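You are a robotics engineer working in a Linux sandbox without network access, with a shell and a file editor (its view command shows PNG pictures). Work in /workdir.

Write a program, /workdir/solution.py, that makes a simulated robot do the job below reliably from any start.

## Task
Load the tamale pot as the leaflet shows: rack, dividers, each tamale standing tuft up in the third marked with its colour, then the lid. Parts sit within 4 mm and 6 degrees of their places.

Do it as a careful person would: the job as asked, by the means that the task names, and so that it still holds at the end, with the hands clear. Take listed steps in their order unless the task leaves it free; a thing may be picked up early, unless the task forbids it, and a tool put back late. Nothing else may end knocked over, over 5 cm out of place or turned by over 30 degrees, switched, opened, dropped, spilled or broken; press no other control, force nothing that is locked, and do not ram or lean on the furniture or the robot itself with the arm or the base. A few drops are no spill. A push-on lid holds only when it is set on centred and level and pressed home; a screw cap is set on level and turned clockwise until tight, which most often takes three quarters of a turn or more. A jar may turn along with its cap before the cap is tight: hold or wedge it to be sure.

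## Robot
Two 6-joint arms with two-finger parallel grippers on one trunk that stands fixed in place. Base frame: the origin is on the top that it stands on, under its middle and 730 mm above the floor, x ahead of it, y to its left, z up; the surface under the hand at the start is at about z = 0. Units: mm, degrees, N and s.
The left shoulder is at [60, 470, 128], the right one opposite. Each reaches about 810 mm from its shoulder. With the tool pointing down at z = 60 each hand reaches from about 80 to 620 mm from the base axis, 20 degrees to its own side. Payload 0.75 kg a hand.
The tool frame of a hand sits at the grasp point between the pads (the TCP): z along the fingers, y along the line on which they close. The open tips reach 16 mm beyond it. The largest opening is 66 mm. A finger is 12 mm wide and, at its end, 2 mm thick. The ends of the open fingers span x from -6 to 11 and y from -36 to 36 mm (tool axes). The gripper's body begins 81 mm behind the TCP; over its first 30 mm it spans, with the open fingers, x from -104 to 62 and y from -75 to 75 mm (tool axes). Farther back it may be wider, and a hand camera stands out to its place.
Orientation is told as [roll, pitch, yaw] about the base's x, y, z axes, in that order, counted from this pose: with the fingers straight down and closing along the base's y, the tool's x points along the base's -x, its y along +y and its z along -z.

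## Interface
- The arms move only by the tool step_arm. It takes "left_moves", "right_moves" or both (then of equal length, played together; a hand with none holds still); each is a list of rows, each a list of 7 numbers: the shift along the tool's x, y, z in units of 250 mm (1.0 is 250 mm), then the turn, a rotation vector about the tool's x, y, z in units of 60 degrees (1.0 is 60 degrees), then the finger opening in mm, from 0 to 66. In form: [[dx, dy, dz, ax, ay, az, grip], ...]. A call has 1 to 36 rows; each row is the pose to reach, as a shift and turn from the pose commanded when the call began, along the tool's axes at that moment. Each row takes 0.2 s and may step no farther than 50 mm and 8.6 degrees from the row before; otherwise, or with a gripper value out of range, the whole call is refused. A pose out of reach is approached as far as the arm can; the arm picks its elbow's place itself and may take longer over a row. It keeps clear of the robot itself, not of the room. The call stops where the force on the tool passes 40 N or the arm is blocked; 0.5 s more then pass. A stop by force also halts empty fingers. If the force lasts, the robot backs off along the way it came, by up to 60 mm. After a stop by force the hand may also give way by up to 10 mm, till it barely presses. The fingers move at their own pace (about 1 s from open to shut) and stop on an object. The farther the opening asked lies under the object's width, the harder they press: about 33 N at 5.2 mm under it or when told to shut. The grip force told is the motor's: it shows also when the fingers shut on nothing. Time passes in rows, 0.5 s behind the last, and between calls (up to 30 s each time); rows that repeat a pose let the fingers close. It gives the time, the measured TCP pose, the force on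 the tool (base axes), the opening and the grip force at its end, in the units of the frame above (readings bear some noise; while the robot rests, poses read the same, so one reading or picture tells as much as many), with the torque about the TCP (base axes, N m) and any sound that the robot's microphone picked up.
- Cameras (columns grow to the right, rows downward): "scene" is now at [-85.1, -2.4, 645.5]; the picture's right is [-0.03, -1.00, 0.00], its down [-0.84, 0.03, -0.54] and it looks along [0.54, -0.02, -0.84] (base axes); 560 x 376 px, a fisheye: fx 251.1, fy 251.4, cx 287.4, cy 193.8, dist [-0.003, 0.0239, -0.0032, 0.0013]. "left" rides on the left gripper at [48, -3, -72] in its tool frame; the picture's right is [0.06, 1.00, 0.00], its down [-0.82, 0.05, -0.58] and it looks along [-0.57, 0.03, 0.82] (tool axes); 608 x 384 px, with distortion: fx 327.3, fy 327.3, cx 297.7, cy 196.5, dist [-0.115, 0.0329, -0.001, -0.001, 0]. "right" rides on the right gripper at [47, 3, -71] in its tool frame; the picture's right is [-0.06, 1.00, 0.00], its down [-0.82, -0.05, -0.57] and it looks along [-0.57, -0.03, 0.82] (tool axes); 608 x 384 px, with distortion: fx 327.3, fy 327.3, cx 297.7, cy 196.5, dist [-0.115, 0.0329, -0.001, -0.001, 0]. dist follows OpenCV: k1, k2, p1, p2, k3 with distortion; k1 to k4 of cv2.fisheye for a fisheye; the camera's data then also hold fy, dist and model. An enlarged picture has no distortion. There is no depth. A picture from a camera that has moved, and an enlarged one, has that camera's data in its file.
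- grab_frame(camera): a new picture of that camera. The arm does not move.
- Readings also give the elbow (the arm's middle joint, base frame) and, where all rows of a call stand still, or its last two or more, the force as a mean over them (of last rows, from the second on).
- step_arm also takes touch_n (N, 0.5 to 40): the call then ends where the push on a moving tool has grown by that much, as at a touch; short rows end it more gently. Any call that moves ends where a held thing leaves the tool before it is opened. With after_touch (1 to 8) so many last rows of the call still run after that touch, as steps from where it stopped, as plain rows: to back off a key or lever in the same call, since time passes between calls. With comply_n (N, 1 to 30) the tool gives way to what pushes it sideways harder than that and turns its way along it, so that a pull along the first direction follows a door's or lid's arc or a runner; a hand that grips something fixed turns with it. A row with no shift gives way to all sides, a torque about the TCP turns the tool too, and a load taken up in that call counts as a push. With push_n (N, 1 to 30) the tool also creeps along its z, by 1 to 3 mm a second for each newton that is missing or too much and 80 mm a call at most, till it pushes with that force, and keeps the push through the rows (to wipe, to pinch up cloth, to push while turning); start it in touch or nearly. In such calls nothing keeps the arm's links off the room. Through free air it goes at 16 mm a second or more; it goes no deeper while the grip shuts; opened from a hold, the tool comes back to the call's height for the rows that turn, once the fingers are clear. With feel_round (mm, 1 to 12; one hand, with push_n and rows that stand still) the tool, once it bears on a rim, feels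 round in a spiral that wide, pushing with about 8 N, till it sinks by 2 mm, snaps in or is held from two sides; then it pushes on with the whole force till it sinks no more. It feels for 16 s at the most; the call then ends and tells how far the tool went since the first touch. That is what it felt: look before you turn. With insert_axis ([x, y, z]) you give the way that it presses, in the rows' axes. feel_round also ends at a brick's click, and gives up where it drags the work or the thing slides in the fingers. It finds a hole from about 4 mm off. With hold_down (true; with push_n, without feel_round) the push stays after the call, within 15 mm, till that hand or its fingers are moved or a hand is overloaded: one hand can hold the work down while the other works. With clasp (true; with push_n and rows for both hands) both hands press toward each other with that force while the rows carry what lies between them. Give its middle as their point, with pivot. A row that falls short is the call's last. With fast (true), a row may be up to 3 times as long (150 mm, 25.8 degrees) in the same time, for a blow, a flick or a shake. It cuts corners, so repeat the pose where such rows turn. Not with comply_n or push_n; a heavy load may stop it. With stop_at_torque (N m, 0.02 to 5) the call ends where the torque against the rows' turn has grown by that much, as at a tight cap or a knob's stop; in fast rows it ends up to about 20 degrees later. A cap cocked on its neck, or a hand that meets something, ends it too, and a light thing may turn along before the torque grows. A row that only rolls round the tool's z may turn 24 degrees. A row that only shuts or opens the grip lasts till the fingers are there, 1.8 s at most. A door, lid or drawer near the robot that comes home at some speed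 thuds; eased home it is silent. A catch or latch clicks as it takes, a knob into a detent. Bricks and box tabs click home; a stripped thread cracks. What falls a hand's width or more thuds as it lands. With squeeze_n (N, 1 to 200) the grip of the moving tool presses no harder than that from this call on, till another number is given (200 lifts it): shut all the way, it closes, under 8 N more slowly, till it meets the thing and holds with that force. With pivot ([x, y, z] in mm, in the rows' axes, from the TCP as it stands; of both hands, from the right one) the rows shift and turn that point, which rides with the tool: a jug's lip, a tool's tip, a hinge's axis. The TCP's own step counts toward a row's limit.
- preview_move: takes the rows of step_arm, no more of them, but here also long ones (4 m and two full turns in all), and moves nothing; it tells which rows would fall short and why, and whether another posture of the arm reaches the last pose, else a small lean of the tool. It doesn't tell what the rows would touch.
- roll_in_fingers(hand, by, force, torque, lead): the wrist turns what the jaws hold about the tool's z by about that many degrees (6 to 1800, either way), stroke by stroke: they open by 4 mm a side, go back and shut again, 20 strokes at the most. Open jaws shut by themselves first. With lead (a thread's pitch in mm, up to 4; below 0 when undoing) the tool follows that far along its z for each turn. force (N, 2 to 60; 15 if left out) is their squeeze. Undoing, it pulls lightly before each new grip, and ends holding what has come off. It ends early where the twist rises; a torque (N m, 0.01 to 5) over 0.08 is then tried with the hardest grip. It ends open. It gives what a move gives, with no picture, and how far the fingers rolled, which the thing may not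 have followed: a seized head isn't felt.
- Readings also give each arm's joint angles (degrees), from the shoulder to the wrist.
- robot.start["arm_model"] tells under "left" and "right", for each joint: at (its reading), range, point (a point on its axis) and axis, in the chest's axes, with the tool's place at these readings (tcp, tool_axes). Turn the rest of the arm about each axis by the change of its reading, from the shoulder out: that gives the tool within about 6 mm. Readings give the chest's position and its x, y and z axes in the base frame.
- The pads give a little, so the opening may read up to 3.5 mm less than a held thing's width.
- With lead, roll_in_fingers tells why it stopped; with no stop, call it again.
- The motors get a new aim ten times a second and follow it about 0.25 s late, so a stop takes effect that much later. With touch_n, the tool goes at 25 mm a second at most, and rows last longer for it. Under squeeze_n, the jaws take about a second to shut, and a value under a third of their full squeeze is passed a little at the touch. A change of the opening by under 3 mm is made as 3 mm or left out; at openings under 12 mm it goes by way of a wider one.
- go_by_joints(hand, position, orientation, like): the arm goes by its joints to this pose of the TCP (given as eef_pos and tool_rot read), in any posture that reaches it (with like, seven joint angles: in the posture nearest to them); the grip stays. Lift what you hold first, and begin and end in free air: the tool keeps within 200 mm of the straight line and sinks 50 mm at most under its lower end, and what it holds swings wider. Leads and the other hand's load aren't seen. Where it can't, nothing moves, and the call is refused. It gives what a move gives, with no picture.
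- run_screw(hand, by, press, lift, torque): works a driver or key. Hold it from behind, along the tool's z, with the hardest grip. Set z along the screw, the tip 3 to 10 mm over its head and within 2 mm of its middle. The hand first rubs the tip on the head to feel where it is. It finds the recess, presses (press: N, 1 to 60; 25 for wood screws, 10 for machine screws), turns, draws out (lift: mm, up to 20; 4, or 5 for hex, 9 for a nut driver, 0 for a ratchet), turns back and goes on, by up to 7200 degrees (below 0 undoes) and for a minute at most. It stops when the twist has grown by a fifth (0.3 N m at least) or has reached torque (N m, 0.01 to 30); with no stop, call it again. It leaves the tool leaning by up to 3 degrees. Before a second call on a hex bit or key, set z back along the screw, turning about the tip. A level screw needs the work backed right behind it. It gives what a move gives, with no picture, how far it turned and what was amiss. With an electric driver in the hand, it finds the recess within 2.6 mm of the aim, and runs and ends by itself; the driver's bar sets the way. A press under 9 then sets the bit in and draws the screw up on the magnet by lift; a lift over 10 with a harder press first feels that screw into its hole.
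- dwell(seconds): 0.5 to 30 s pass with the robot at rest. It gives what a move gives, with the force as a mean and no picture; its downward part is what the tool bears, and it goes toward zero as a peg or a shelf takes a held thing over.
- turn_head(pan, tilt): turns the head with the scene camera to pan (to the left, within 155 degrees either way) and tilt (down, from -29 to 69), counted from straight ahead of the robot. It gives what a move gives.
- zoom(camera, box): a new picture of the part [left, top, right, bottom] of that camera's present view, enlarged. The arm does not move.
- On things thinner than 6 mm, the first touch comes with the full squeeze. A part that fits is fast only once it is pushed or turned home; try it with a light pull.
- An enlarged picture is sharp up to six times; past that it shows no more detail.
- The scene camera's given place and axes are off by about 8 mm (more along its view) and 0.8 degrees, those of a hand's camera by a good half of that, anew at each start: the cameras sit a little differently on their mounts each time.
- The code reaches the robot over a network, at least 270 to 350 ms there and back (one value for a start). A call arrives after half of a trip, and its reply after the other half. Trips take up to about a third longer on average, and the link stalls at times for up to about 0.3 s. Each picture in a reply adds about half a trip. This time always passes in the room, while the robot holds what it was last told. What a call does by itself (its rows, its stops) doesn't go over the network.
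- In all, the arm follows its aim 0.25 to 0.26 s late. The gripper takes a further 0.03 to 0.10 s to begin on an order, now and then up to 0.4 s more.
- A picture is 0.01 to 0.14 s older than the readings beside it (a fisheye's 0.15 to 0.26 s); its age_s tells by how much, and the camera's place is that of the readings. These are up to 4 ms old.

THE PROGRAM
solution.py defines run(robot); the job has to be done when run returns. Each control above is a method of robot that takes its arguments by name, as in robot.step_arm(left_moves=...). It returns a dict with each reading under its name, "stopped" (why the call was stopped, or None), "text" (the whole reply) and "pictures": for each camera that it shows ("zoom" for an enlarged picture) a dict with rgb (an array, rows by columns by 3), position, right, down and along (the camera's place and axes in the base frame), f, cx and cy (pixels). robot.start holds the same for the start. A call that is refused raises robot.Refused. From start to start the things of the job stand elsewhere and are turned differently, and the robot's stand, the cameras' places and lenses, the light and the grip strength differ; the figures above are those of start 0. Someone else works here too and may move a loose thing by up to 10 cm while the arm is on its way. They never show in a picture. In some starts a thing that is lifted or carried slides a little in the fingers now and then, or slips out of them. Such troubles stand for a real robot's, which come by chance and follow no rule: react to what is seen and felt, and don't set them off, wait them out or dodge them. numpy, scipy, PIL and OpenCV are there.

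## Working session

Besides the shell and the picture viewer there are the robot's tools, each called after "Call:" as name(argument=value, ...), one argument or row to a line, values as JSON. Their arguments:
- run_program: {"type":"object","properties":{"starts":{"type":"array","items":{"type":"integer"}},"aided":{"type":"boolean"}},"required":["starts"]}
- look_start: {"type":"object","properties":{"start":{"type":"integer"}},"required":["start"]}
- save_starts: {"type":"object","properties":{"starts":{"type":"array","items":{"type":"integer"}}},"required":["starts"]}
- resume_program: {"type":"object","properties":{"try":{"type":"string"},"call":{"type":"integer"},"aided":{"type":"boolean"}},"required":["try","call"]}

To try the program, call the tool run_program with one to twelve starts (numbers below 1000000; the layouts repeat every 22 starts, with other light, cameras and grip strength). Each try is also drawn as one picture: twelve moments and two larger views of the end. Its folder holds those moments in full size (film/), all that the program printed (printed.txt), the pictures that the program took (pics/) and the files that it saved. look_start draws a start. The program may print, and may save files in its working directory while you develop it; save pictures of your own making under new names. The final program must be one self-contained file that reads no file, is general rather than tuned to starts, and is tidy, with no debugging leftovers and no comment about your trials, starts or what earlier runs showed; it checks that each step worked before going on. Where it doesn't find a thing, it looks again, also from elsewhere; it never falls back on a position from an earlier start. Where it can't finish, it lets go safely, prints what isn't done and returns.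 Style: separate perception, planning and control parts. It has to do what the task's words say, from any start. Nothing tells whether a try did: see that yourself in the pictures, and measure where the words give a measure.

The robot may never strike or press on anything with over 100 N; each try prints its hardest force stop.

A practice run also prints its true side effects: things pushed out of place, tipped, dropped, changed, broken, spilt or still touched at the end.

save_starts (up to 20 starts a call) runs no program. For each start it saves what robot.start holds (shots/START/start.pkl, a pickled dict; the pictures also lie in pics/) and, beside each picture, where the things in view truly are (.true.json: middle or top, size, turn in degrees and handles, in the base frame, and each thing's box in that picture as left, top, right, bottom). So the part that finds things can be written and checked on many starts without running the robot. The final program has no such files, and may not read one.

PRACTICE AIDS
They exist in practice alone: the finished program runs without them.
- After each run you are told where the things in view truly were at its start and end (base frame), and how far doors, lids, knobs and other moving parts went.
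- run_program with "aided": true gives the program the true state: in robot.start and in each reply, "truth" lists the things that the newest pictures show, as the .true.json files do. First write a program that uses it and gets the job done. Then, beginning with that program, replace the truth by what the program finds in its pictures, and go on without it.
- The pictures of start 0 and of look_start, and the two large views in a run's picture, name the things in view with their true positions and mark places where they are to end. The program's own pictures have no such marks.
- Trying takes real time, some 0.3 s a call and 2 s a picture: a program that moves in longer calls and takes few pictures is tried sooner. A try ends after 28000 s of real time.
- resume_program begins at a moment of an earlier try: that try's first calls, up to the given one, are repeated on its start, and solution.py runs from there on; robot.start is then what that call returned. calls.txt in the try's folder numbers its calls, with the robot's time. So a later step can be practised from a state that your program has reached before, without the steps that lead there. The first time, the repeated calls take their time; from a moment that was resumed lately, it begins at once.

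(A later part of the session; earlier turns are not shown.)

```bash
cd /workdir; cat src/00_head.py src/10_geom.py src/20_view.py
```

```text
"""Load the tamale pot: rack, three dividers, nine tamales, lid.

The file has five parts: geometry, perception, planning, control and the job.
Lengths are in mm and angles in degrees; a pose is a 4 x 4 matrix in the base frame.
"""
import contextlib
import copy
import itertools
from dataclasses import dataclass, field, replace
from functools import cached_property, lru_cache, partial

import cv2
import numpy as np
from scipy import ndimage
from scipy.optimize import least_squares
from scipy.spatial.transform import Rotation

# Sizes of the parts. A part's frame stands on its underside, with z up. The x axis of the pot
# points away from the pink mark, at a rail; that of the rack points at a notch.
HANDS = {"left": 1, "right": -1}
COLOURS = ("pink", "red", "green")
THIRDS = (0.0, 120.0, 240.0)
BOARD_SIZE, BOARD_TOP = (360.0, 780.0), 9.0
POT_INNER, POT_OUTER, POT_HEIGHT, POT_FLOOR, RAIL_HEIGHT = 90.0, 94.0, 142.0, 2.5, 110.5
MARK_INSIDE, MARK_OUTSIDE = (89.55, 25.9, 115.2, 138.8), (92.35, 14.0, 104.8, 133.0)    # radius, half angle, from, to
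MARK_LEVEL = 127.0
RACK_RADIUS, RACK_DECK, RACK_HEIGHT, HUB_RADIUS = 88.0, 26.0, 108.0, 16.0
HOLE_RINGS, HOLE_SPAN, HOLE_LEVEL = ((30.0, 2), (46.0, 4), (61.0, 5), (76.0, 6)), 104.0, 24.8
DIVIDER_LENGTH, DIVIDER_HEIGHT, DIVIDER_THICKNESS = 83.0, 98.0, 2.0
TAMALE_PROFILE = np.array([(0, 15.9), (3, 17.8), (8, 19.1), (35, 19.6), (48, 19.4), (58, 17.6), (66, 15.6),
                           (71, 13.2), (76, 9.1), (82, 8.7), (100, 11.7)])    # height, radius
TAMALE_BANDS = ((35.6, 41.1, 20.4), (75.9, 81.9, 8.9))                        # from, to, radius
TAMALE_HEIGHT, TAMALE_RADIUS, TUFT_TOP = 100.0, 19.5, (10.8, 100.3)
LID_RADIUS, LID_HEIGHT, KNOB_RADIUS, KNOB_LOW = 95.0, 43.0, 15.0, 29.0
LID_RIM, KNOB_TOP, KNOB_FOOT = (94.8, 8.0), (13.3, 42.5), (15.0, 29.0)    # radius, height
STAND_HEIGHT, LID_SKIRT = 18.0, 7.0
DIVIDER_SEAT, TAMALE_SEATS = 47.0, ((65.8, -36.4), (65.8, 36.4), (40.4, 0.0))    # radius, angle from the mark
FINGERTIP, PINCH = 17.0, 10.0    # how far beyond the TCP the fingers end, and where they pinch
WIDEST = 66.0                    # the largest opening
TABLE = ((-130.0, 680.0), (-620.0, 620.0))    # the range of x and of y in which parts are sought


class Trouble(Exception):
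    """A step did not work out."""


class Slip(Trouble):
    """A part has left the fingers."""


# ======================================================================================
# Geometry
# ======================================================================================

inv = np.linalg.inv
FINGERS_DOWN = np.diag([-1.0, 1.0, -1.0])
UP = np.array([0.0, 0.0, 1.0])


def norm(v):
    return np.linalg.norm(v, axis=-1)


def unit(v):
    return v / np.maximum(norm(v), 1e-9)[..., None]


def wrap(angle, period=360.0):
    return (angle + period / 2) % period - period / 2


def polar(radius, angle, z=0.0):
    a = np.radians(angle)
    return np.stack(np.broadcast_arrays(radius * np.cos(a), radius * np.sin(a), z), axis=-1)


def bearing(v):
    return np.degrees(np.arctan2(v[..., 1], v[..., 0]))


def grid(*axes):
    """All combinations of the given values, one to a row."""
    return np.stack(np.meshgrid(*axes, indexing="ij"), axis=-1).reshape(-1, len(axes)).astype(float)


def shift(x, y=None, z=None):
    offset = np.asarray(x, float) if y is None else np.stack(np.broadcast_arrays(x, y, z), axis=-1)
    pose = np.tile(np.eye(4), offset.shape[:-1] + (1, 1))
    pose[..., :3, 3] = offset
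    return pose


def turn(axis, angle):
    a = np.radians(np.asarray(angle, float))
    i, j = {"x": (1, 2), "y": (2, 0), "z": (0, 1)}[axis]
    pose = np.tile(np.eye(4), a.shape + (1, 1))
    pose[..., i, i] = pose[..., j, j] = np.cos(a)
    pose[..., j, i] = np.sin(a)
    pose[..., i, j] = -np.sin(a)
    return pose


def make_pose(rotation, position=(0, 0, 0)):
    pose = shift(position)
    pose[..., :3, :3] = rotation
    return pose


def upright(position, yaw=0.0):
    return shift(position) @ turn("z", yaw)


def pointing(heading, lean, spin=0.0):
    """Tool orientation: fingers down, their tips swung by `lean` towards `heading`."""
    return turn("z", heading) @ turn("y", -np.asarray(lean)) @ turn("z", spin) @ make_pose(FINGERS_DOWN)


def from_step(step):
    """The pose of a shift and a rotation vector."""
    return make_pose(Rotation.from_rotvec(step[..., 3:], degrees=True).as_matrix(), step[..., :3])


def to_step(pose):
    return np.concatenate([pose[..., :3, 3], Rotation.from_matrix(pose[..., :3, :3]).as_rotvec(degrees=True)], -1)


def apply(pose, points):
    return np.asarray(points, float) @ np.swapaxes(pose[..., :3, :3], -1, -2) + (
        pose[..., None, :3, 3] if pose.ndim > 2 else pose[:3, 3])


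def place_of(pose):
    return pose[..., :3, 3]


def yaw_of(pose):
    return bearing(pose[..., :3, 0])


def tilt_of(pose):
    return np.degrees(np.arccos(np.clip(pose[..., 2, 2], -1, 1)))


def blend(first, last, shares):
    """Poses on the straight way from one pose to another."""
    return first @ from_step(np.outer(shares, to_step(inv(first) @ last)))


@dataclass
class Solid:
    """A box with two half widths, or a tube with an outer and an inner radius, between two heights."""
    pose: np.ndarray
    low: float
    high: float
    halves: tuple = None
    outer: float = None
    inner: float = -np.inf

    @property
    def corners(self):
        x, y = self.halves or (self.outer, self.outer)
        box = grid([-x, x], [-y, y], [self.low, self.high])
        return apply(self.pose, box if self.halves else np.concatenate([box * [0.42, 1, 1], box * [1, 0.42, 1]]))

    @cached_property
    def bounds(self):
        return self.corners.min(0), self.corners.max(0)

    def distance(self, points):
        x, y, z = apply(inv(self.pose), points).T
        sides = np.abs([x, y]).T - self.halves if self.halves else \
            np.maximum(np.hypot(x, y) - self.outer, self.inner - np.hypot(x, y))
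        excess = np.column_stack([sides, np.maximum(z - self.high, self.low - z)])
        return norm(np.maximum(excess, 0)) + np.minimum(excess.max(-1), 0)


def clearance(solids, middles, radii, far=30.0):
    """For each row of spheres, its distance from the nearest solid, told up to `far`."""
    low, high = (middles - radii[:, None]).min(1) - far, (middles + radii[:, None]).max(1) + far
    gaps = np.full(len(middles), far)
    for solid in solids:
        near = (low < solid.bounds[1]).all(-1) & (high > solid.bounds[0]).all(-1)
        if near.any():
            distances = solid.distance(middles[near].reshape(-1, 3)).reshape(-1, len(radii)) - radii
            gaps[near] = np.minimum(gaps[near], distances.min(-1))
    return gaps


class Chain:
    """Kinematics of one arm. Joints: waist, shoulder, elbow, forearm roll, wrist, tool roll."""

    USED = [0, 1, 3, 4, 5, 6]

    def __init__(self, model, chest):
        at, points, axes, self.limits = (np.array(model[key], float)[self.USED]
                                         for key in ("at", "point", "axis", "range"))
        shoulder, elbow, wrist, tcp = points[1], points[2], points[4], np.array(model["tcp"])
        self.shoulder = self.read_shoulder = shoulder + chest
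        self.offsets = np.zeros(6)
        self.upper, self.fore, self.tool = norm(elbow - shoulder), norm(wrist - elbow), norm(tcp - wrist)
        self.signs = np.sign([axes[0][2], 1, 1, axes[3] @ (wrist - elbow), 1, axes[5] @ (tcp - wrist)])
        ahead = polar(1.0, self.signs[0] * at[0])
        self.crook = np.degrees(np.arctan2((elbow - shoulder) @ ahead, (elbow - shoulder)[2])) - at[1]
        self.flange = np.eye(4)
        roll = bearing(self.pose(at)[:3, :3].T @ model["tool_axes"][0])
        self.flange = turn("z", 90 * round(roll / 90))

    def corrected(self, offsets, displacement):
        """The true arm, whose joints and shoulder differ from their readings by so much."""
        chain = copy.copy(self)
        chain.offsets, chain.shoulder = offsets, self.shoulder + displacement
        chain.limits = self.limits + offsets[:, None]
        return chain

    def as_read(self, joints):
        """The tool pose that the robot tells at these true joint angles."""
        return shift(self.read_shoulder - self.shoulder) @ self.pose(joints - self.offsets)

    def links(self, joints):
        """The elbow's place, the wrist's place and the tool's pose."""
        q = np.moveaxis(joints * self.signs, -1, 0)
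        waist = turn("z", q[0])
        forearm = waist @ turn("y", q[1] + q[2])
        elbow = self.shoulder + self.upper * (waist @ turn("y", q[1] + self.crook))[..., :3, 2]
        wrist = elbow + self.fore * forearm[..., :3, 2]
        tool = forearm @ turn("z", q[3]) @ turn("y", q[4]) @ turn("z", q[5]) @ self.flange
        tool[..., :3, 3] = wrist + self.tool * tool[..., :3, 2]
        return elbow, wrist, tool

    def pose(self, joints):
        return self.links(joints)[2]

    def joints(self, pose):
        """The elbow-up joint angles for a tool pose; out of reach, the arm is stretched."""
        span = place_of(pose) - self.tool * pose[..., :3, 2] - self.shoulder
        length, waist = norm(span), bearing(span)

        def corner(a, b, opposite):
            return np.degrees(np.arccos(np.clip((a * a + b * b - opposite ** 2) / (2 * a * b), -1, 1)))

        upper = np.degrees(np.arccos(span[..., 2] / length)) - corner(self.upper, length, self.fore)
        fore = upper + 180 - corner(self.upper, self.fore, length)
        rest = turn("y", -fore) @ turn("z", -waist) @ pose @ self.flange.T
        roll, spin = bearing(rest[..., :3, 2]), bearing(rest[..., 2, :3] * [-1, 1, 1])
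        shoulder = upper - self.crook
        return np.stack([waist, shoulder, fore - shoulder, roll, tilt_of(rest), spin], -1) * self.signs

    def slack(self, joints):
        """Degrees left to the nearest joint limit, to a stretched elbow or to a straight wrist."""
        to_limit = np.minimum(joints - self.limits[:, 0], self.limits[:, 1] - joints).min(-1) - 5
        return np.minimum(to_limit, np.minimum(joints[..., 2] - self.crook - 22, joints[..., 4] - 15))


# ======================================================================================
# Perception: pictures, and fitting a model to them
# ======================================================================================

# Ranges of hue and of saturation, each as: begins, is full from, is full to, ends.
DYES = {"pink": ((-40, -30, -4, 3), (0.3, 0.45, 0.85, 1.1)),
        "red": ((-4, 2, 14, 20), (0.5, 0.68, 1.0, 1.1)),
        "green": ((70, 82, 135, 150), (0.25, 0.45, 1.0, 1.1))}
HUSKS = {"pink": ((2, 10, 25, 31), (0.12, 0.25, 0.6, 0.72)),
         "red": ((16, 21, 30, 35), (0.5, 0.62, 0.9, 1.1)),
         "green": ((42, 49, 75, 90), (0.25, 0.42, 0.85, 1.1))}
STRAW = ((26, 33, 56, 66), (0.15, 0.25, 0.65, 0.8))
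WOOD = ((20, 27, 46, 54), (0.2, 0.32, 0.75, 0.9))


def told_pose(picture):
    axes = np.column_stack([picture["right"], picture["down"], picture["along"]])
    return make_pose(Rotation.from_matrix(axes).as_matrix(), picture["position"])


recent = lru_cache(maxsize=4)    # images derived from a picture are large, so only the latest are kept


class View:
    """A picture with its lens and the pose of its camera (x right, y down, z ahead)."""

    def __init__(self, camera, picture):
        self.camera, self.pose, self.told = camera, told_pose(picture), told_pose(picture)
        self.rgb = picture["rgb"]
        self.size = np.array(self.rgb.shape[1::-1])
        self.focal = np.array([picture["f"], picture.get("fy", picture["f"])])
        self.centre = np.array([picture["cx"], picture["cy"]])
        self.lens, self.dist = picture.get("model"), picture.get("dist")
        self.hidden, self.screens = np.zeros(self.rgb.shape[:2], np.uint8), []

    def hide(self, points):
        """Leave out what lies behind the outline of some points."""
        self.cover(self.hidden, points, 1)

    def cover(self, image, points, value):
        """Fill the outline of some points in an image of this picture's size."""
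        outline = cv2.convexHull(self.project(points).round().astype(np.int32))
        cv2.fillConvexPoly(image, outline, value)
        cv2.polylines(image, [outline], True, value, 9)

    def paint(self, image, middles, radii, value):
        """Fill the outlines of spheres in an image of this picture's size."""
        for middle, radius in zip(middles, radii):
            size = int(min(radius * self.scale(middle), 1e3))
            cv2.circle(image, self.project(middle).round().astype(int), size, value, -1)

    @property
    @recent
    def hsv(self):
        return cv2.split(cv2.cvtColor(smooth(np.float32(self.rgb), 0.7) + 1, cv2.COLOR_RGB2HSV))

    @property
    @recent
    def log(self):
        return np.log(smooth(np.float32(self.rgb), 0.6) + 12)

    @lru_cache(maxsize=8)
    def tinted(self, hues, saturations):
        """How well every pixel fits a range of hues and one of saturations, both with soft ends."""
        hue, saturation, value = self.hsv
        hue = hue - np.float32(360) * (hue > hues[0] + 360)
        return within(hue, *hues) * within(saturation, *saturations) * ramp(value, 10, 22)

    def dye(self, colour):
        """How well every pixel fits a pot mark or a tamale's band."""
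        return self.tinted(*DYES[colour])

    def project(self, points):
        """Pixels of points in the base frame; far off the picture for what lies behind the camera."""
        x, y, z = np.moveaxis((points - place_of(self.pose)) @ self.pose[:3, :3], -1, 0)
        if self.lens == "fisheye":
            r = np.hypot(x, y) + 1e-9
            angle = np.arctan2(r, z)
            scale = angle * np.polyval([*self.dist[::-1], 1], angle ** 2) / r
            x, y = x * scale, y * scale
        else:
            x, y = x / np.maximum(z, 1e-3), y / np.maximum(z, 1e-3)
            if self.lens is not None:
                k1, k2, p1, p2, k3 = self.dist
                r2 = np.minimum(x * x + y * y, 4.0)
                scale = np.polyval([k3, k2, k1, 1], r2)
                x, y = (x * scale + 2 * p1 * x * y + p2 * (r2 + 2 * x * x),
                        y * scale + 2 * p2 * x * y + p1 * (r2 + 2 * y * y))
        return np.clip(np.stack([x, y], -1) * self.focal + self.centre, -1e4, 1e4)

    def shows(self, pixels, border=1):
        return ((pixels >= border) & (pixels <= self.size - 1 - border)).all(-1) & (sample(self.hidden, pixels) == 0)

    def sees(self, points):
        """Whether points lie in the picture and none of the screening solids stands before them."""
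        seen = self.shows(self.project(points), 3)
        if self.screens and seen.any():
            steps = np.arange(2.0, min(norm(points - place_of(self.pose)).min(), 130.0), 3.0)
            rays = points[seen, None] + steps[:, None] * self.towards(points[seen])[:, None]
            seen[seen] = clearance(self.screens, rays, np.zeros(len(steps)), 1.0) >= 1.0
        return seen

    def towards(self, points):
        return unit(place_of(self.pose) - points)

    def scale(self, point):
        """Pixels to the millimetre at a point."""
        across = unit(np.cross(self.towards(point), self.pose[:3, 1]))
        return norm(self.project(point + across) - self.project(point))


def sample(image, pixels, outside=0.0):
    """Interpolated values of an image at an array of pixel positions."""
    flat = pixels.reshape(-1, 2).astype(np.float32)
    padded = np.resize(flat, (-(-max(len(flat), 1) // 1024), 1024, 2))
    values = cv2.remap(image, padded, None, cv2.INTER_LINEAR, borderValue=(outside,) * 4)
    return values.reshape(-1, *image.shape[2:])[:len(flat)].reshape(pixels.shape[:-1] + image.shape[2:])


def smooth(image, sigma):
    return cv2.GaussianBlur(image, (0, 0), sigma)


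def ramp(value, low, high):
    return np.clip((value - low) / (high - low), 0, 1)


def within(value, begins, full_from, full_to, ends):
    return ramp(value, begins, full_from) * ramp(value, ends, full_to)


def evidence(view, image, poses, points):
    """For each pose, the mean of an image at the model's points."""
    return sample(image, view.project(apply(poses, points))).mean(-1)


def ranked(found, least):
    """Of pairs of a score and a find, the finds that pass a least score, the best first."""
    return [find for score, find in sorted(found, key=lambda entry: -entry[0]) if score > least]


def peaks(poses, scores, spacing):
    """Pairs of a score and a pose, the best first, each farther from the better ones than a step of `spacing`."""
    while len(poses):
        best = poses[scores.argmax()]
        yield scores.max(), best
        distinct = (np.abs(to_step(inv(best) @ poses)) > spacing).any(-1)
        poses, scores = poses[distinct], scores[distinct]


class Plan:
    """A square in the xy plane of a frame, cut into cells, onto which pictures are laid for searching."""

    def __init__(self, frame, half, cell):
        self.frame, self.cell = frame, cell
        self.axis = cell * np.arange(-int(half / cell), int(half / cell) + 1)
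        self.points = apply(frame, grid(self.axis, self.axis, [0])).reshape(len(self.axis), -1, 3)

    def lay(self, view, image, height=0.0):
        return sample(image, view.project(self.points + height * self.frame[:3, 2]))

    def gather(self, layer, offsets):
        """For each cell, the mean of a layer at the given offsets from it."""
        steps = np.round(offsets[:, :2] / self.cell).astype(int)
        half = np.abs(steps).max()
        kernel = np.zeros((2 * half + 1,) * 2, np.float32)
        np.add.at(kernel, tuple((steps + half).T), 1 / len(steps))
        return cv2.filter2D(layer.astype(np.float32), -1, kernel, borderType=cv2.BORDER_CONSTANT)

    def best(self, score, radius):
        """The highest score within a radius of the middle, and the frame shifted to that cell."""
        score = np.where(np.hypot(self.axis[:, None], self.axis) <= radius, score, -np.inf)
        i, j = np.unravel_index(score.argmax(), score.shape)
        return score[i, j], self.frame @ shift(self.axis[i], self.axis[j], 0)


@dataclass
class Matches:
    """Model points, the pixels where they were seen, and the directions in which that was measured."""
    view: View
    points: np.ndarray
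    pixels: np.ndarray
    normals: np.ndarray
    sought: int

    def only(self, keep):
        return Matches(self.view, self.points[keep], self.pixels[keep], self.normals[keep], self.sought)

    def misses(self, pose):
        return ((self.view.project(apply(pose, self.points)) - self.pixels) * self.normals).sum(-1)


def match_edges(view, pose, image, points, along, outward, reach, least, signed=True, twin=None):
    """Look across a model's edges for the place where the image falls off outwards.

    `along` and `outward` are directions at the points, `reach` is in pixels and `least` is the
    smallest slope that counts. Unless `signed`, a rise counts like a fall. `twin` is the way to a
    second edge that runs close beside a straight one.
    """
    pixels, ahead, beyond = (view.project(apply(pose, points + d)) for d in (0, 0.3 * along, 0.3 * outward))
    normals = unit(ahead - pixels)[:, ::-1] * [1, -1]
    normals *= np.sign(((beyond - pixels) * normals).sum(-1))[:, None]
    steps = np.arange(-reach - 1, reach + 1.1, 0.5)
    profile = sample(image, pixels[:, None] + steps[:, None] * normals[:, None])
    slope = -ndimage.gaussian_filter1d(profile, 2.0, axis=1, order=1, mode="nearest") * 2
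    if not signed:
        slope = norm(slope) if slope.ndim == 3 else np.abs(slope)
    if twin is not None:
        apart = ((view.project(apply(pose, points + twin)) - pixels) * normals).sum(-1).mean()
        slope = slope + 0.8 * ndimage.shift(slope, (0, -2 * apart), order=1, mode="nearest")
    at = (slope * (1 - 0.4 * (steps / steps[-1]) ** 2))[:, 1:-1].argmax(1) + 1
    before, top, after = (slope[np.arange(len(at)), at + k] for k in (-1, 0, 1))
    bend = np.minimum(before - 2 * top + after, -1e-6)
    offset = steps[at] + 0.25 * (before - after) / bend
    found = pixels + offset[:, None] * normals
    seen = view.sees(apply(pose, points))
    keep = (top > least) & (np.abs(offset - steps[at]) < 1) & view.shows(found, 3) & seen
    return Matches(view, points, found, normals, seen.sum()).only(keep)


@dataclass
class Fit:
    """A fitted pose, how many matches support it, and their share of all that were sought."""
    pose: np.ndarray
    information: np.ndarray
    support: int = 0
    share: float = 0.0


def fit_pose(views, match, guess, spread, about, rough):
    """Fit a pose to pictures; `match(view, pose, reach)` gives a list of Matches.

    `spread` tells how far the guess may be off along its own axes and in turns about the model's
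    point `about`. The search for matches begins `rough` mm wide and narrows down.
    """
    prior = np.diag(1 / np.array(spread, float) ** 2)
    before, after = guess @ shift(about), shift(-np.array(about))
    scales = [view.scale(place_of(before)) for view in views]
    step = np.zeros(6)
    for width in rough * np.array([1.0, 0.8, 0.55, 0.35, 0.2, 0.1]):
        pose, reaches = before @ from_step(step) @ after, [max(width * scale, 3.0) for scale in scales]
        found = [(m, reach) for view, reach in zip(views, reaches) for m in match(view, pose, reach)]
        sought, found = sum(m.sought for m, _ in found), [(m, reach) for m, reach in found if len(m.points)]
        if not found:
            return Fit(guess, prior)
        widths = np.concatenate([np.full(len(m.points), reach) for m, reach in found])
        for narrowing in (1.0, 0.5, 0.3, 0.2):
            poses = before @ from_step(step + 0.01 * np.eye(7, 6, -1)) @ after
            misses = np.concatenate([m.misses(poses) for m, _ in found], axis=1)
            misses, slopes, tolerance = misses[0], (misses[1:] - misses[0]) / 0.01, narrowing * widths
            weighted = slopes / (1 + (misses / tolerance) ** 2) ** 1.5 / tolerance ** 2
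            information = weighted @ slopes.T + prior
            step = step - np.linalg.solve(information, weighted @ misses + prior @ step)
    support = int((np.abs(misses) < 0.5 * widths).sum())
    return Fit(before @ from_step(step) @ after, information, support, support / sought)
```

```bash
cd /workdir; cat src/22_pot.py src/24_tamale.py src/26_parts.py
```

```text
# ======================================================================================
# Perception: the pot, and the calibration of cameras and arms on it
# ======================================================================================

def dye_signal(view, colour):
    """An image that falls off at the edges of a mark or a band."""
    weights = {"pink": (0.5, -1.0, 0.5), "red": (0.7, -1.2, 0.3), "green": (-0.9, 1.0, -0.1)}[colour]
    return view.rgb @ np.float32(weights)


def find_pot(view, near, radius, yaws, orders):
    """Search for the three marks. Gives the pot's rough pose and the angle of each colour's third."""
    plan = Plan(shift(near[0], near[1], BOARD_TOP), radius + POT_OUTER, 3.0)
    layers = {colour: smooth(plan.lay(view, view.dye(colour), MARK_LEVEL), 1.0) for colour in COLOURS}
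    best = (1.3, None, None)
    for yaw, thirds in itertools.product(yaws, orders):
        arcs = [plan.gather(layers[colour], polar(POT_INNER, yaw + angle + np.linspace(-22, 22, 23)))
                for colour, angle in thirds.items()]
        score, pose = plan.best(np.sqrt(np.maximum(arcs, 0)).sum(0), radius)
        if score > best[0]:
            best = (score, pose @ turn("z", yaw), thirds)
    return best[1:]


def mark_outline(middle, radius, half, low, high):
    """Points round a mark, with the directions along its edge and out of it."""
    across, heights = middle + np.linspace(-half + 1.5, half - 1.5, int(half)), np.linspace(low + 2, high - 2, 11)
    parts = []
    for height, sign in ((low, -1), (high, 1)):
        parts.append((polar(radius, across, height), polar(1.0, across + 90), np.tile(sign * UP, (len(across), 1))))
    for sign in (-1, 1):
        angles = np.full(len(heights), middle + sign * half)
        parts.append((polar(radius, angles, heights), np.tile(UP, (len(heights), 1)), polar(sign, angles + 90)))
    return [np.concatenate(part) for part in zip(*parts)]


def past_pot(points, eye):
    """Whether the pot's wall leaves points in view of an eye above its rim; all in the pot's frame."""
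    share = np.clip((POT_HEIGHT - points[..., 2:]) / np.maximum(eye[2] - points[..., 2:], 1.0), 0, 1)
    start, way = points[..., :2], (share * (eye - points))[..., :2]
    nearest = start + way * np.clip(-(start * way).sum(-1) / (norm(way) ** 2 + 1e-6), 0, 1)[..., None]
    through_mouth = (norm(start) < POT_OUTER) & (norm(start + way) < POT_INNER - 1)
    return (norm(nearest) > POT_OUTER) | through_mouth | (share[..., 0] == 0)


def fit_pot(views, guess, thirds, spread, rough):
    """The pot's pose from the edges of its marks."""

    def match(view, pose, reach):
        eye = place_of(inv(pose) @ view.pose)
        for (colour, middle), size in itertools.product(thirds.items(), (MARK_INSIDE, MARK_OUTSIDE)):
            points, along, outward = mark_outline(middle, *size)
            facing = (unit(points * [1, 1, 0]) * unit(eye - points)).sum(-1)
            seen = (facing < -0.25) & past_pot(points, eye) if size is MARK_INSIDE else facing > 0.25
            m = match_edges(view, pose, dye_signal(view, colour), points[seen], along[seen], outward[seen], reach, 1.5)
            yield m.only(sample(view.dye(colour), m.pixels - 3 * m.normals) > 0.4)

    return fit_pose(views, match, guess, spread, (0, 0, MARK_LEVEL), rough)


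class Calibration:
    """Errors of the arms' readings and of the cameras' mounts, solved from sightings of the pot."""

    # How large the errors usually are. For an arm: its camera's mount, its joints, its shoulder's place.
    ARM_SPREAD = [3.5, 3.5, 6.5, 0.3, 0.3, 0.3, 1.0, 0.6, 0.6, 3, 2, 3, 3.5, 3.5, 1.5]
    SPREADS = {"scene": [5, 5, 9, 0.5, 0.5, 0.5], "left": ARM_SPREAD, "right": ARM_SPREAD,
               "pot": [30, 30, 0.3, 0.01, 0.01, 10]}
    NOISE = np.diag([0.2, 0.2, 0.2, 0.06, 0.06, 0.06]) ** 2

    def __init__(self, chains, mounts):
        self.chains, self.mounts = chains, mounts
        self.errors = {name: np.zeros(len(spread)) for name, spread in self.SPREADS.items()}
        self.first_pot, self.sightings = np.eye(4), []

    @property
    def pot(self):
        return self.first_pot @ from_step(self.errors["pot"])

    def mount(self, hand):
        return self.mounts[hand] @ from_step(self.errors[hand][:6])

    def true_chain(self, hand):
        return self.chains[hand].corrected(self.errors[hand][6:12], self.errors[hand][12:])

    def camera_pose(self, camera, told):
        if camera == "scene":
            return told @ from_step(self.errors[camera])
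        read, chain = self.chains[camera].joints(told @ inv(self.mounts[camera])), self.true_chain(camera)
        return chain.pose(read + chain.offsets) @ self.mount(camera)

    def add(self, view, fit):
        weight = np.linalg.cholesky(inv(2 * inv(fit.information) + self.NOISE)).T
        self.sightings.append((view.camera, view.told, shift(0, 0, -MARK_LEVEL) @ inv(fit.pose) @ view.pose, weight))
        self.solve()

    def misfits(self):
        marks, misfits = self.pot @ shift(0, 0, MARK_LEVEL), []
        for camera, group in itertools.groupby(self.sightings, key=lambda sighting: sighting[0]):
            _, told, seen, weight = map(np.array, zip(*group))
            misfits.append((weight @ to_step(seen @ inv(self.camera_pose(camera, told)) @ marks)[..., None])[..., 0])
        return np.concatenate(misfits)

    def solve(self):
        spreads = np.concatenate(list(self.SPREADS.values()))
        cuts = np.cumsum([len(spread) for spread in self.SPREADS.values()])[:-1]

        def residuals(scaled):
            self.errors = dict(zip(self.SPREADS, np.split(scaled * spreads, cuts)))
            misfits = self.misfits()
            return np.concatenate([(misfits / (1 + (norm(misfits)[:, None] / 5) ** 2) ** 0.25).ravel(), scaled])

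        start = np.concatenate(list(self.errors.values())) / spreads
        residuals(least_squares(residuals, start, method="lm", ftol=1e-4).x)


# ======================================================================================
# Perception: the board and the tamales
# ======================================================================================

def find_board(view, pot):
    """The pose of the board's top, with x along its short side, from the edges of the wood under the pot."""
    wood, half = smooth(view.tinted(*WOOD), 0.8), np.array(BOARD_SIZE) / 2
    sides = [(turn("z", angle), half[k % 2], half[1 - k % 2]) for k, angle in enumerate((0, 90, 180, 270))]
    points = np.concatenate([apply(side, grid([out], np.linspace(-run + 10, run - 10, 40), [0]))
                             for side, out, run in sides])
    outward = np.repeat([side[:3, 0] for side, _, _ in sides], 40, axis=0)
    plan = Plan(shift(place_of(pot)), 600, 6.0)
    layer, found = plan.lay(view, wood), []
    for yaw in np.arange(-90, 90, 3):
        inner, outer = (plan.gather(layer, apply(turn("z", yaw), points + 12 * sign * outward)) for sign in (-1, 1))
        found.append((*plan.best(inner - outer, 200), yaw))
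    _, place, yaw = max(found, key=lambda entry: entry[0])
    return fit_pose([view], lambda view, pose, reach: [
        match_edges(view, pose, wood, points, np.cross(UP, outward), outward, reach, 0.05)],
        place @ turn("z", yaw), [10, 10, 0.01, 0.01, 0.01, 3], (0, 0, 0), 15).pose


def beyond_board(board, places):
    """How far places lie outside the board's outline; negative on the board."""
    return (np.abs(apply(inv(board), places)[..., :2]) - np.array(BOARD_SIZE) / 2).max(-1)


def beyond_table(places):
    """How far places lie outside that part of the table which the arms reach."""
    return (np.abs(places[..., :2] - np.mean(TABLE, 1)) - np.ptp(TABLE, axis=1) / 2).max(-1)


def ground(board, places):
    return BOARD_TOP * (beyond_board(board, places) < 0)


def tamale_tints(view, colour):
    """How well every pixel fits the bands and the husk of a tamale, from 0 to 255."""
    dye = smooth(cv2.dilate(view.dye(colour), np.ones((3, 3))), 0.8)
    return np.uint8(255 * dye), np.uint8(255 * view.tinted(*HUSKS[colour]))


def facing(view, poses):
    """Poses of a round thing, turned about its axis so that x points towards the camera."""
    axis = poses[..., :3, 2]
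    side = unit(np.cross(axis, place_of(view.pose) - place_of(poses)))
    return make_pose(np.stack([np.cross(side, axis), side, axis], -1), place_of(poses))


def tamale_radius(height):
    return np.interp(height, *TAMALE_PROFILE.T)


def tamale_rings(heights, half, count):
    height, angle = grid(heights, np.linspace(-half, half, count)).T
    return polar(tamale_radius(height), angle, height)


def tamale_score(view, poses, dye, husk, pot):
    """How well two bands and the husk between them show where these poses would have them."""
    poses, eye = facing(view, poses), place_of(inv(pot) @ view.pose)

    def shown(image, points):
        points = apply(poses, points)
        pixels = view.project(points)
        seen = view.shows(pixels) & past_pot(apply(inv(pot), points), eye)
        return (sample(image, pixels) / 255 * seen).sum(-1) / np.maximum(seen.sum(-1), 0.7 * seen.shape[-1])

    waist, neck = (shown(dye, polar(radius, np.linspace(-75, 75, 9), (low + high) / 2))
                   for low, high, radius in TAMALE_BANDS)
    shoulder = shown(husk, tamale_rings([50, 58, 66], 55, 4))
    from_side = ramp((view.towards(place_of(poses)) * poses[..., :3, 0]).sum(-1), 0.3, 0.55)
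    stray = from_side * shown(dye, tamale_rings([24, 53, 94], 55, 4))
    return np.cbrt(waist * (0.1 + 0.9 * neck) * shoulder) * np.maximum(1 - 2 * stray, 0)


def resting_poses(board, places):
    """Tamales that stand, or lie in any direction, with their lower band over the given places."""
    band = np.mean(TAMALE_BANDS[0][:2])
    lying = turn("z", np.arange(0, 360, 12)) @ shift(-band, 0, TAMALE_RADIUS) @ turn("y", 90)
    floors = shift(places[:, 0], places[:, 1], ground(board, places))
    return (floors[:, None] @ np.concatenate([[np.eye(4)], lying])).reshape(-1, 4, 4)


def silhouette(view, pose, profile, heights):
    """Points on both outlines of a round thing, with the directions along and out of them."""
    eye = place_of(inv(pose) @ view.pose)
    radius = np.interp(heights, *profile.T)
    flare = (np.interp(heights + 1, *profile.T) - np.interp(heights - 1, *profile.T)) / 2
    cosine = (radius + flare * (eye[2] - heights)) / max(norm(eye[:2]), 1.0)
    heights, radius, flare, cosine = (np.tile(a[np.abs(cosine) < 0.85], 2) for a in (heights, radius, flare, cosine))
    angle = bearing(eye) + np.degrees(np.arccos(cosine)) * np.repeat([-1, 1], len(cosine) // 2)
    points, outward = polar(radius, angle, heights), unit(polar(1.0, angle, -flare))
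    return points, unit(np.cross(outward, eye - points)), outward


def fit_tamale(views, guess, spread, rough, colour):
    """A tamale's pose from its outline and the edges of its bands."""

    def match(view, pose, reach):
        eye = place_of(inv(pose) @ view.pose)
        signal = dye_signal(view, colour) / (view.rgb @ np.float32([1, 1, 1]) / 3 + 20)
        end_on = abs(unit(eye - TAMALE_HEIGHT / 2 * UP)[2]) > 0.985
        if end_on:
            angles = np.arange(0, 360, 10.0)
            yield match_edges(view, pose, view.log, polar(TAMALE_RADIUS + 0.5, angles, 42), polar(1.0, angles + 90),
                              polar(1.0, angles), reach, 0.04, False)
        for (low, high, radius), sign in itertools.product(() if end_on else TAMALE_BANDS, (-1, 1)):
            angles = bearing(eye) + np.linspace(-65, 65, int(0.7 * radius))
            m = match_edges(view, pose, signal, polar(radius, angles, high if sign > 0 else low),
                            polar(1.0, angles + 90), np.tile(sign * UP, (len(angles), 1)), reach, 0.015)
            yield m.only(sample(view.dye(colour), m.pixels - 2 * m.normals) > 0.25)
        if unit(eye - TAMALE_HEIGHT * UP)[2] > 0.3:
            angles, blur = np.arange(0, 360, 20.0), 1.5 * view.scale(apply(pose, TAMALE_HEIGHT * UP))
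            yellow = smooth(view.rgb @ np.float32([0.7, 0.7, -0.8]), blur)
            m = match_edges(view, pose, yellow, polar(TUFT_TOP[0], angles, TUFT_TOP[1]),
                            polar(1.0, angles + 90), polar(1.0, angles), reach + blur, 4 / (blur + 1))
            yield m.only(sample(view.tinted(*STRAW), m.pixels - 2 * blur * m.normals) > 0.4)
        heights = np.r_[8:34:3, 45:75:2.5, 85:98:3]
        yield match_edges(view, pose, view.log, *silhouette(view, pose, TAMALE_PROFILE, heights), reach, 0.04, False)

    return fit_pose(views, match, guess, spread, (0, 0, 50), rough)


def resting_spread(pose):
    return [6, 6, 0.6, 0.3, 0.3, 0.1] if tilt_of(pose) < 45 else [0.6, 6, 6, 8, 1.5, 0.1]


def apart(poses, other):
    """Whether tamales in these poses could be there beside another one."""
    return norm(place_of((poses - other) @ shift(0, 0, 40))) > 30


def best_tamales(views, colour, poses, pot, known, most):
    """Of many poses, those that the pictures bear out best, apart from the known tamales of this colour.

    Each comes as a pair of its merit and the fitted pose.
    """
    tints = [tamale_tints(view, colour) for view in views]
    found, fresh, heights = [], known, np.arange(0, TAMALE_HEIGHT, 3)
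    while len(found) < most:
        for pose in fresh:
            poses = poses[apart(poses, pose)]
            for view, (dye, _) in zip(views, tints):
                view.paint(dye, apply(pose, polar(0.0, 0, heights)), tamale_radius(heights) + 3, 0)
        scores = np.array([tamale_score(view, poses, *tint, pot) for view, tint in zip(views, tints)])
        keep = scores.max(0) > 0.5
        if not keep.any():
            break
        poses, scores = poses[keep], scores[:, keep]
        merits = (np.maximum(scores - 0.25, 0) ** 2).sum(0)
        best = merits.argmax()
        witnesses = [views[k] for k in np.argsort(-scores[:, best])[:2] if scores[k, best] > 0.5]
        fresh = [fit_tamale(witnesses, poses[best], resting_spread(poses[best]), 4, colour).pose]
        found.append((merits[best], fresh[0]))
    return found


def likely_rests(views, colour, pot, board):
    """Poses on the board or the table in which some picture seems to show a tamale of a colour."""
    plan, poses = Plan(shift(300, 0, 33), 700, 3.0), []
    allowed = (norm((plan.points - place_of(pot))[..., :2]) > POT_OUTER + 12) & (beyond_table(plan.points) < 0)
    band = polar(TAMALE_BANDS[0][2], np.array([-50, 0, 50]), np.mean(TAMALE_BANDS[0][:2]))
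    for view in views:
        dye, husk = tamale_tints(view, colour)
        likely = plan.lay(view, dye * (cv2.dilate(husk, np.ones((13, 13))) > 127)) > 127
        places = plan.points[ndimage.maximum_filter(likely, 19) & allowed]
        for batch in np.array_split(places, 1 + len(places) // 400):
            some = resting_poses(board, batch)
            some = some[evidence(view, dye, facing(view, some), band) > 63]
            poses.append(some[tamale_score(view, some, dye, husk, pot) > 0.5])
    return np.concatenate(poses)


# ======================================================================================
# Perception: the rack, the dividers and the lid
# ======================================================================================

HOLES = np.concatenate([polar(radius, third + 60 + HOLE_SPAN / count * (np.arange(count) - (count - 1) / 2), HOLE_LEVEL)
                        for third in THIRDS for radius, count in HOLE_RINGS])


def greyness(view):
    red, _, blue = np.moveaxis(view.log, -1, 0)
    return ramp(view.hsv[1], 0.42, 0.3) * ramp(red - blue, -0.14, -0.06) * ramp(view.hsv[2], 35, 60)


def hole_layer(view, plan):
    """How much darker than its surroundings each cell of the rack's deck is."""
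    bright = plan.lay(view, view.log[..., 1].copy(), HOLE_LEVEL)
    disc = cv2.getStructuringElement(cv2.MORPH_ELLIPSE, (2 * int(4.5 / plan.cell) + 1,) * 2)
    dark = np.minimum(cv2.morphologyEx(bright, cv2.MORPH_BLACKHAT, disc), 0.5)
    return smooth(dark, 1.4 / plan.cell) - smooth(dark, 3.5 / plan.cell)


def find_rack(view, guess, radius, yaws):
    """Search for the rack's pattern of holes, in the plane of its deck. Gives a score and a rough pose."""
    plan = Plan(guess, radius + RACK_RADIUS, 1.0)
    layer = smooth(hole_layer(view, plan), 1.0)
    found = [(*plan.best(plan.gather(layer, apply(turn("z", yaw), HOLES)), radius), yaw) for yaw in yaws]
    score, pose, yaw = max(found, key=lambda entry: entry[0])
    return score, pose @ turn("z", yaw)


def fit_rack(views, guess, spread, rough):
    """The rack's pose from the middles of its holes."""

    def match(view, pose, reach):
        plan = Plan(pose, RACK_RADIUS, 0.5)
        layer, radius = hole_layer(view, plan), min(reach / view.scale(place_of(pose)) + 0.5, 6.0)
        offsets = grid(*[np.arange(-6, 6.1, 0.25)] * 2, [0])
        near = HOLES[:, None] + offsets[norm(offsets) <= radius]
        values = sample(layer, (near[..., 1::-1] - plan.axis[0]) / plan.cell)
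        found = near[np.arange(len(HOLES)), values.argmax(1)]
        keep = (values.max(1) > 0.05) & (norm(found - HOLES) < radius - 0.3)
        pixels = view.project(apply(pose, found))
        seen = view.shows(pixels, 6) & view.sees(apply(pose, HOLES + 4 * UP))
        for way in np.eye(2):
            yield Matches(view, HOLES, pixels, np.tile(way, (len(HOLES), 1)), seen.sum()).only(keep & seen)

    return fit_pose(views, match, guess, spread, (0, 0, RACK_DECK), rough)


def find_lid(view, guess, radius):
    """Search for a grey disc with a dark knob. Gives a score and a rough pose."""
    plan, angles = Plan(guess, radius + LID_RADIUS, 2.0), np.arange(0, 360, 6)
    grey, bright = greyness(view), view.log[..., 1].copy()
    disc = np.mean([plan.gather(plan.lay(view, grey, height), polar(ring, angles))
                    for ring, height in ((45, 17), (65, 13), (85, 10))], 0)
    knob = plan.lay(view, bright, (KNOB_LOW + LID_HEIGHT) / 2)
    around = plan.gather(knob, polar(34.0, angles)) - plan.gather(knob, polar(*grid([4, 8, 12], angles).T))
    return plan.best(disc * ramp(around, 0.2, 1.2), radius)


def fit_lid(views, guess, spread, rough):
    """The lid's pose from its rim and the outline of its knob."""

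    def match(view, pose, reach):
        near = bearing(place_of(inv(pose) @ view.pose))
        for (radius, height), angles, image in (
                (LID_RIM, np.arange(0, 360, 5.0), view.log),
                (KNOB_TOP, near + np.arange(110, 251, 10.0), -view.log[..., 1]),
                (KNOB_FOOT, near + np.r_[-90:-39:10.0, 40:91:10.0], -view.log[..., 1])):
            yield match_edges(view, pose, image, polar(radius, angles, height), polar(1.0, angles + 90),
                              polar(1.0, angles), reach, 0.04, image.ndim == 2)

    return fit_pose(views, match, guess, spread, (0, 0, KNOB_LOW), rough)


def divider_edges(lowest):
    """The top, the two ends and the foot of a divider: points, the direction along, the direction out."""
    half, ahead = DIVIDER_LENGTH / 2, np.array([1.0, 0, 0])
    across, heights = np.linspace(-half + 5, half - 5, 18), np.linspace(lowest + 6, DIVIDER_HEIGHT - 5, 18)
    return [(grid(across, [0], [DIVIDER_HEIGHT]), ahead, UP), (grid([-half], [0], heights), UP, -ahead),
            (grid([half], [0], heights), UP, ahead), (grid(across, [0], [0]), ahead, -UP)]


def outlined(view, poses, edges):
    """Those poses of a divider in which the picture shows each of the given edges, and how well it does."""
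    slopes = np.concatenate([cv2.Sobel(smooth(view.log, 1.0), -1, *way, scale=1 / 8) for way in ((1, 0), (0, 1))], -1)
    scores = np.ones(len(poses))
    for points, _, _ in edges:
        pixels = view.project(apply(poses, points))
        way = unit(pixels[:, -1] - pixels[:, 0])[:, None, None]
        down, right = sample(slopes[..., 3:].copy(), pixels), sample(slopes[..., :3].copy(), pixels)
        across = norm(down * way[..., 0] - right * way[..., 1])
        lengthwise = norm(right * way[..., 0] + down * way[..., 1])
        scores = scores * ramp(across - 1.5 * lengthwise, 0.005, 0.05).mean(-1)
        poses, scores = poses[scores > 0.1], scores[scores > 0.1]
    face = grid(np.linspace(-34, 34, 8), [0], np.linspace(30, 90, 7))
    return poses, np.cbrt(scores) * (0.6 + 0.4 * ramp(evidence(view, greyness(view), poses, face), 0.03, 0.2))


def find_dividers(view, board, near, radius):
    """Dividers that stand upright along the board's short side, each as (score, rough pose)."""
    plan = Plan(upright(place_of(near), yaw_of(board)), radius, 2.0)
    places = plan.points[beyond_board(board, plan.points) < -20]
    poses = upright(places[view.shows(view.project(places + DIVIDER_HEIGHT * UP))], yaw_of(board))
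    return peaks(*outlined(view, poses, divider_edges(STAND_HEIGHT)[:3]), [DIVIDER_LENGTH, 30, 1, 1, 1, 1])


def find_held_divider(view, pose):
    """The likeliest poses of a divider that may have slid or swung within its plane."""
    middle = shift(0, 0, DIVIDER_HEIGHT / 2)
    moves = grid(np.arange(-36, 37, 2), [0], np.arange(-36, 55, 2), [0], np.arange(-51, 52, 3), [0])
    found = peaks(*outlined(view, pose @ middle @ from_step(moves) @ inv(middle), divider_edges(0)[1:]), 7)
    return [pose for _, pose in itertools.islice(found, 8)]


def fit_divider(views, guess, spread, rough):
    """A divider's pose from its edges."""

    def match(view, pose, reach):
        eye = place_of(inv(pose) @ view.pose)
        face = np.array([0, DIVIDER_THICKNESS / 2 * np.sign(eye[1]), 0])
        for points, along, outward in divider_edges(0):
            if (eye - points[0]) @ outward > 0:
                yield match_edges(view, pose, view.log, points - face, along, outward, reach, 0.03, False, 2 * face)
            elif abs(eye[1]) > 25:
                yield match_edges(view, pose, view.log, points + face, along, outward, reach, 0.02, False)

    return fit_pose(views, match, guess, spread, (0, 0, DIVIDER_HEIGHT - 15), rough)


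def near_seat(view, kind, place):
    """Poses from which to seek a part that should be at a place in the pot but may sit askew."""
    if kind == "lid":
        score, pose = find_lid(view, shift(0, 0, LID_SKIRT / 2) @ place, 90)
        return [place, pose] if score > 0.6 else []
    if kind == "rack":
        return [place, *ranked([find_rack(view, shift(0, 0, height) @ place, 20, np.arange(0, 120, 3))
                                for height in (0, RAIL_HEIGHT - RACK_DECK, POT_HEIGHT - RACK_DECK)], 0.03)]
    if kind == "divider":
        return shift(0, 0, np.arange(0, 81, 10)) @ place
    return [place, *(place @ turn("z", angle) @ shift(radius, 0, 0) @ turn("y", tilt)
                     for radius, tilt in ((8, 0), (0, 10), (0, 20)) for angle in range(0, 360, 60))]


# The least number and share of matches with which a part counts as seen, and the share that leaves no doubt.
SEEN = {"rack": (20, 0.5, 0.62), "divider": (8, 0.5, 0.7), "tamale": (15, 0.38, 0.5), "lid": (20, 0.5, 0.7)}


def fitter(part):
    return {"rack": fit_rack, "divider": fit_divider, "lid": fit_lid,
            "tamale": partial(fit_tamale, colour=part.colour)}[part.kind]


def fit_part(views, part, guesses, spread, rough, screens):
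    """The pose near one of the guesses that the pictures bear out best, or None.

    `screens` are solids that may hide the part. The first guess is the likeliest.
    """
    (support, share, certain), found = SEEN[part.kind], []
    for view in views:
        view.screens = screens
    for index, guess in enumerate(guesses):
        fit = fitter(part)(views, guess, spread, rough)
        if fit.share >= share and fit.support >= support:
            if index == 0 and fit.share > certain:
                return fit.pose
            found.append((fit.support * fit.share * (1 if index else 1.5), fit.pose))
    return next(iter(ranked(found, 0)), None)
```

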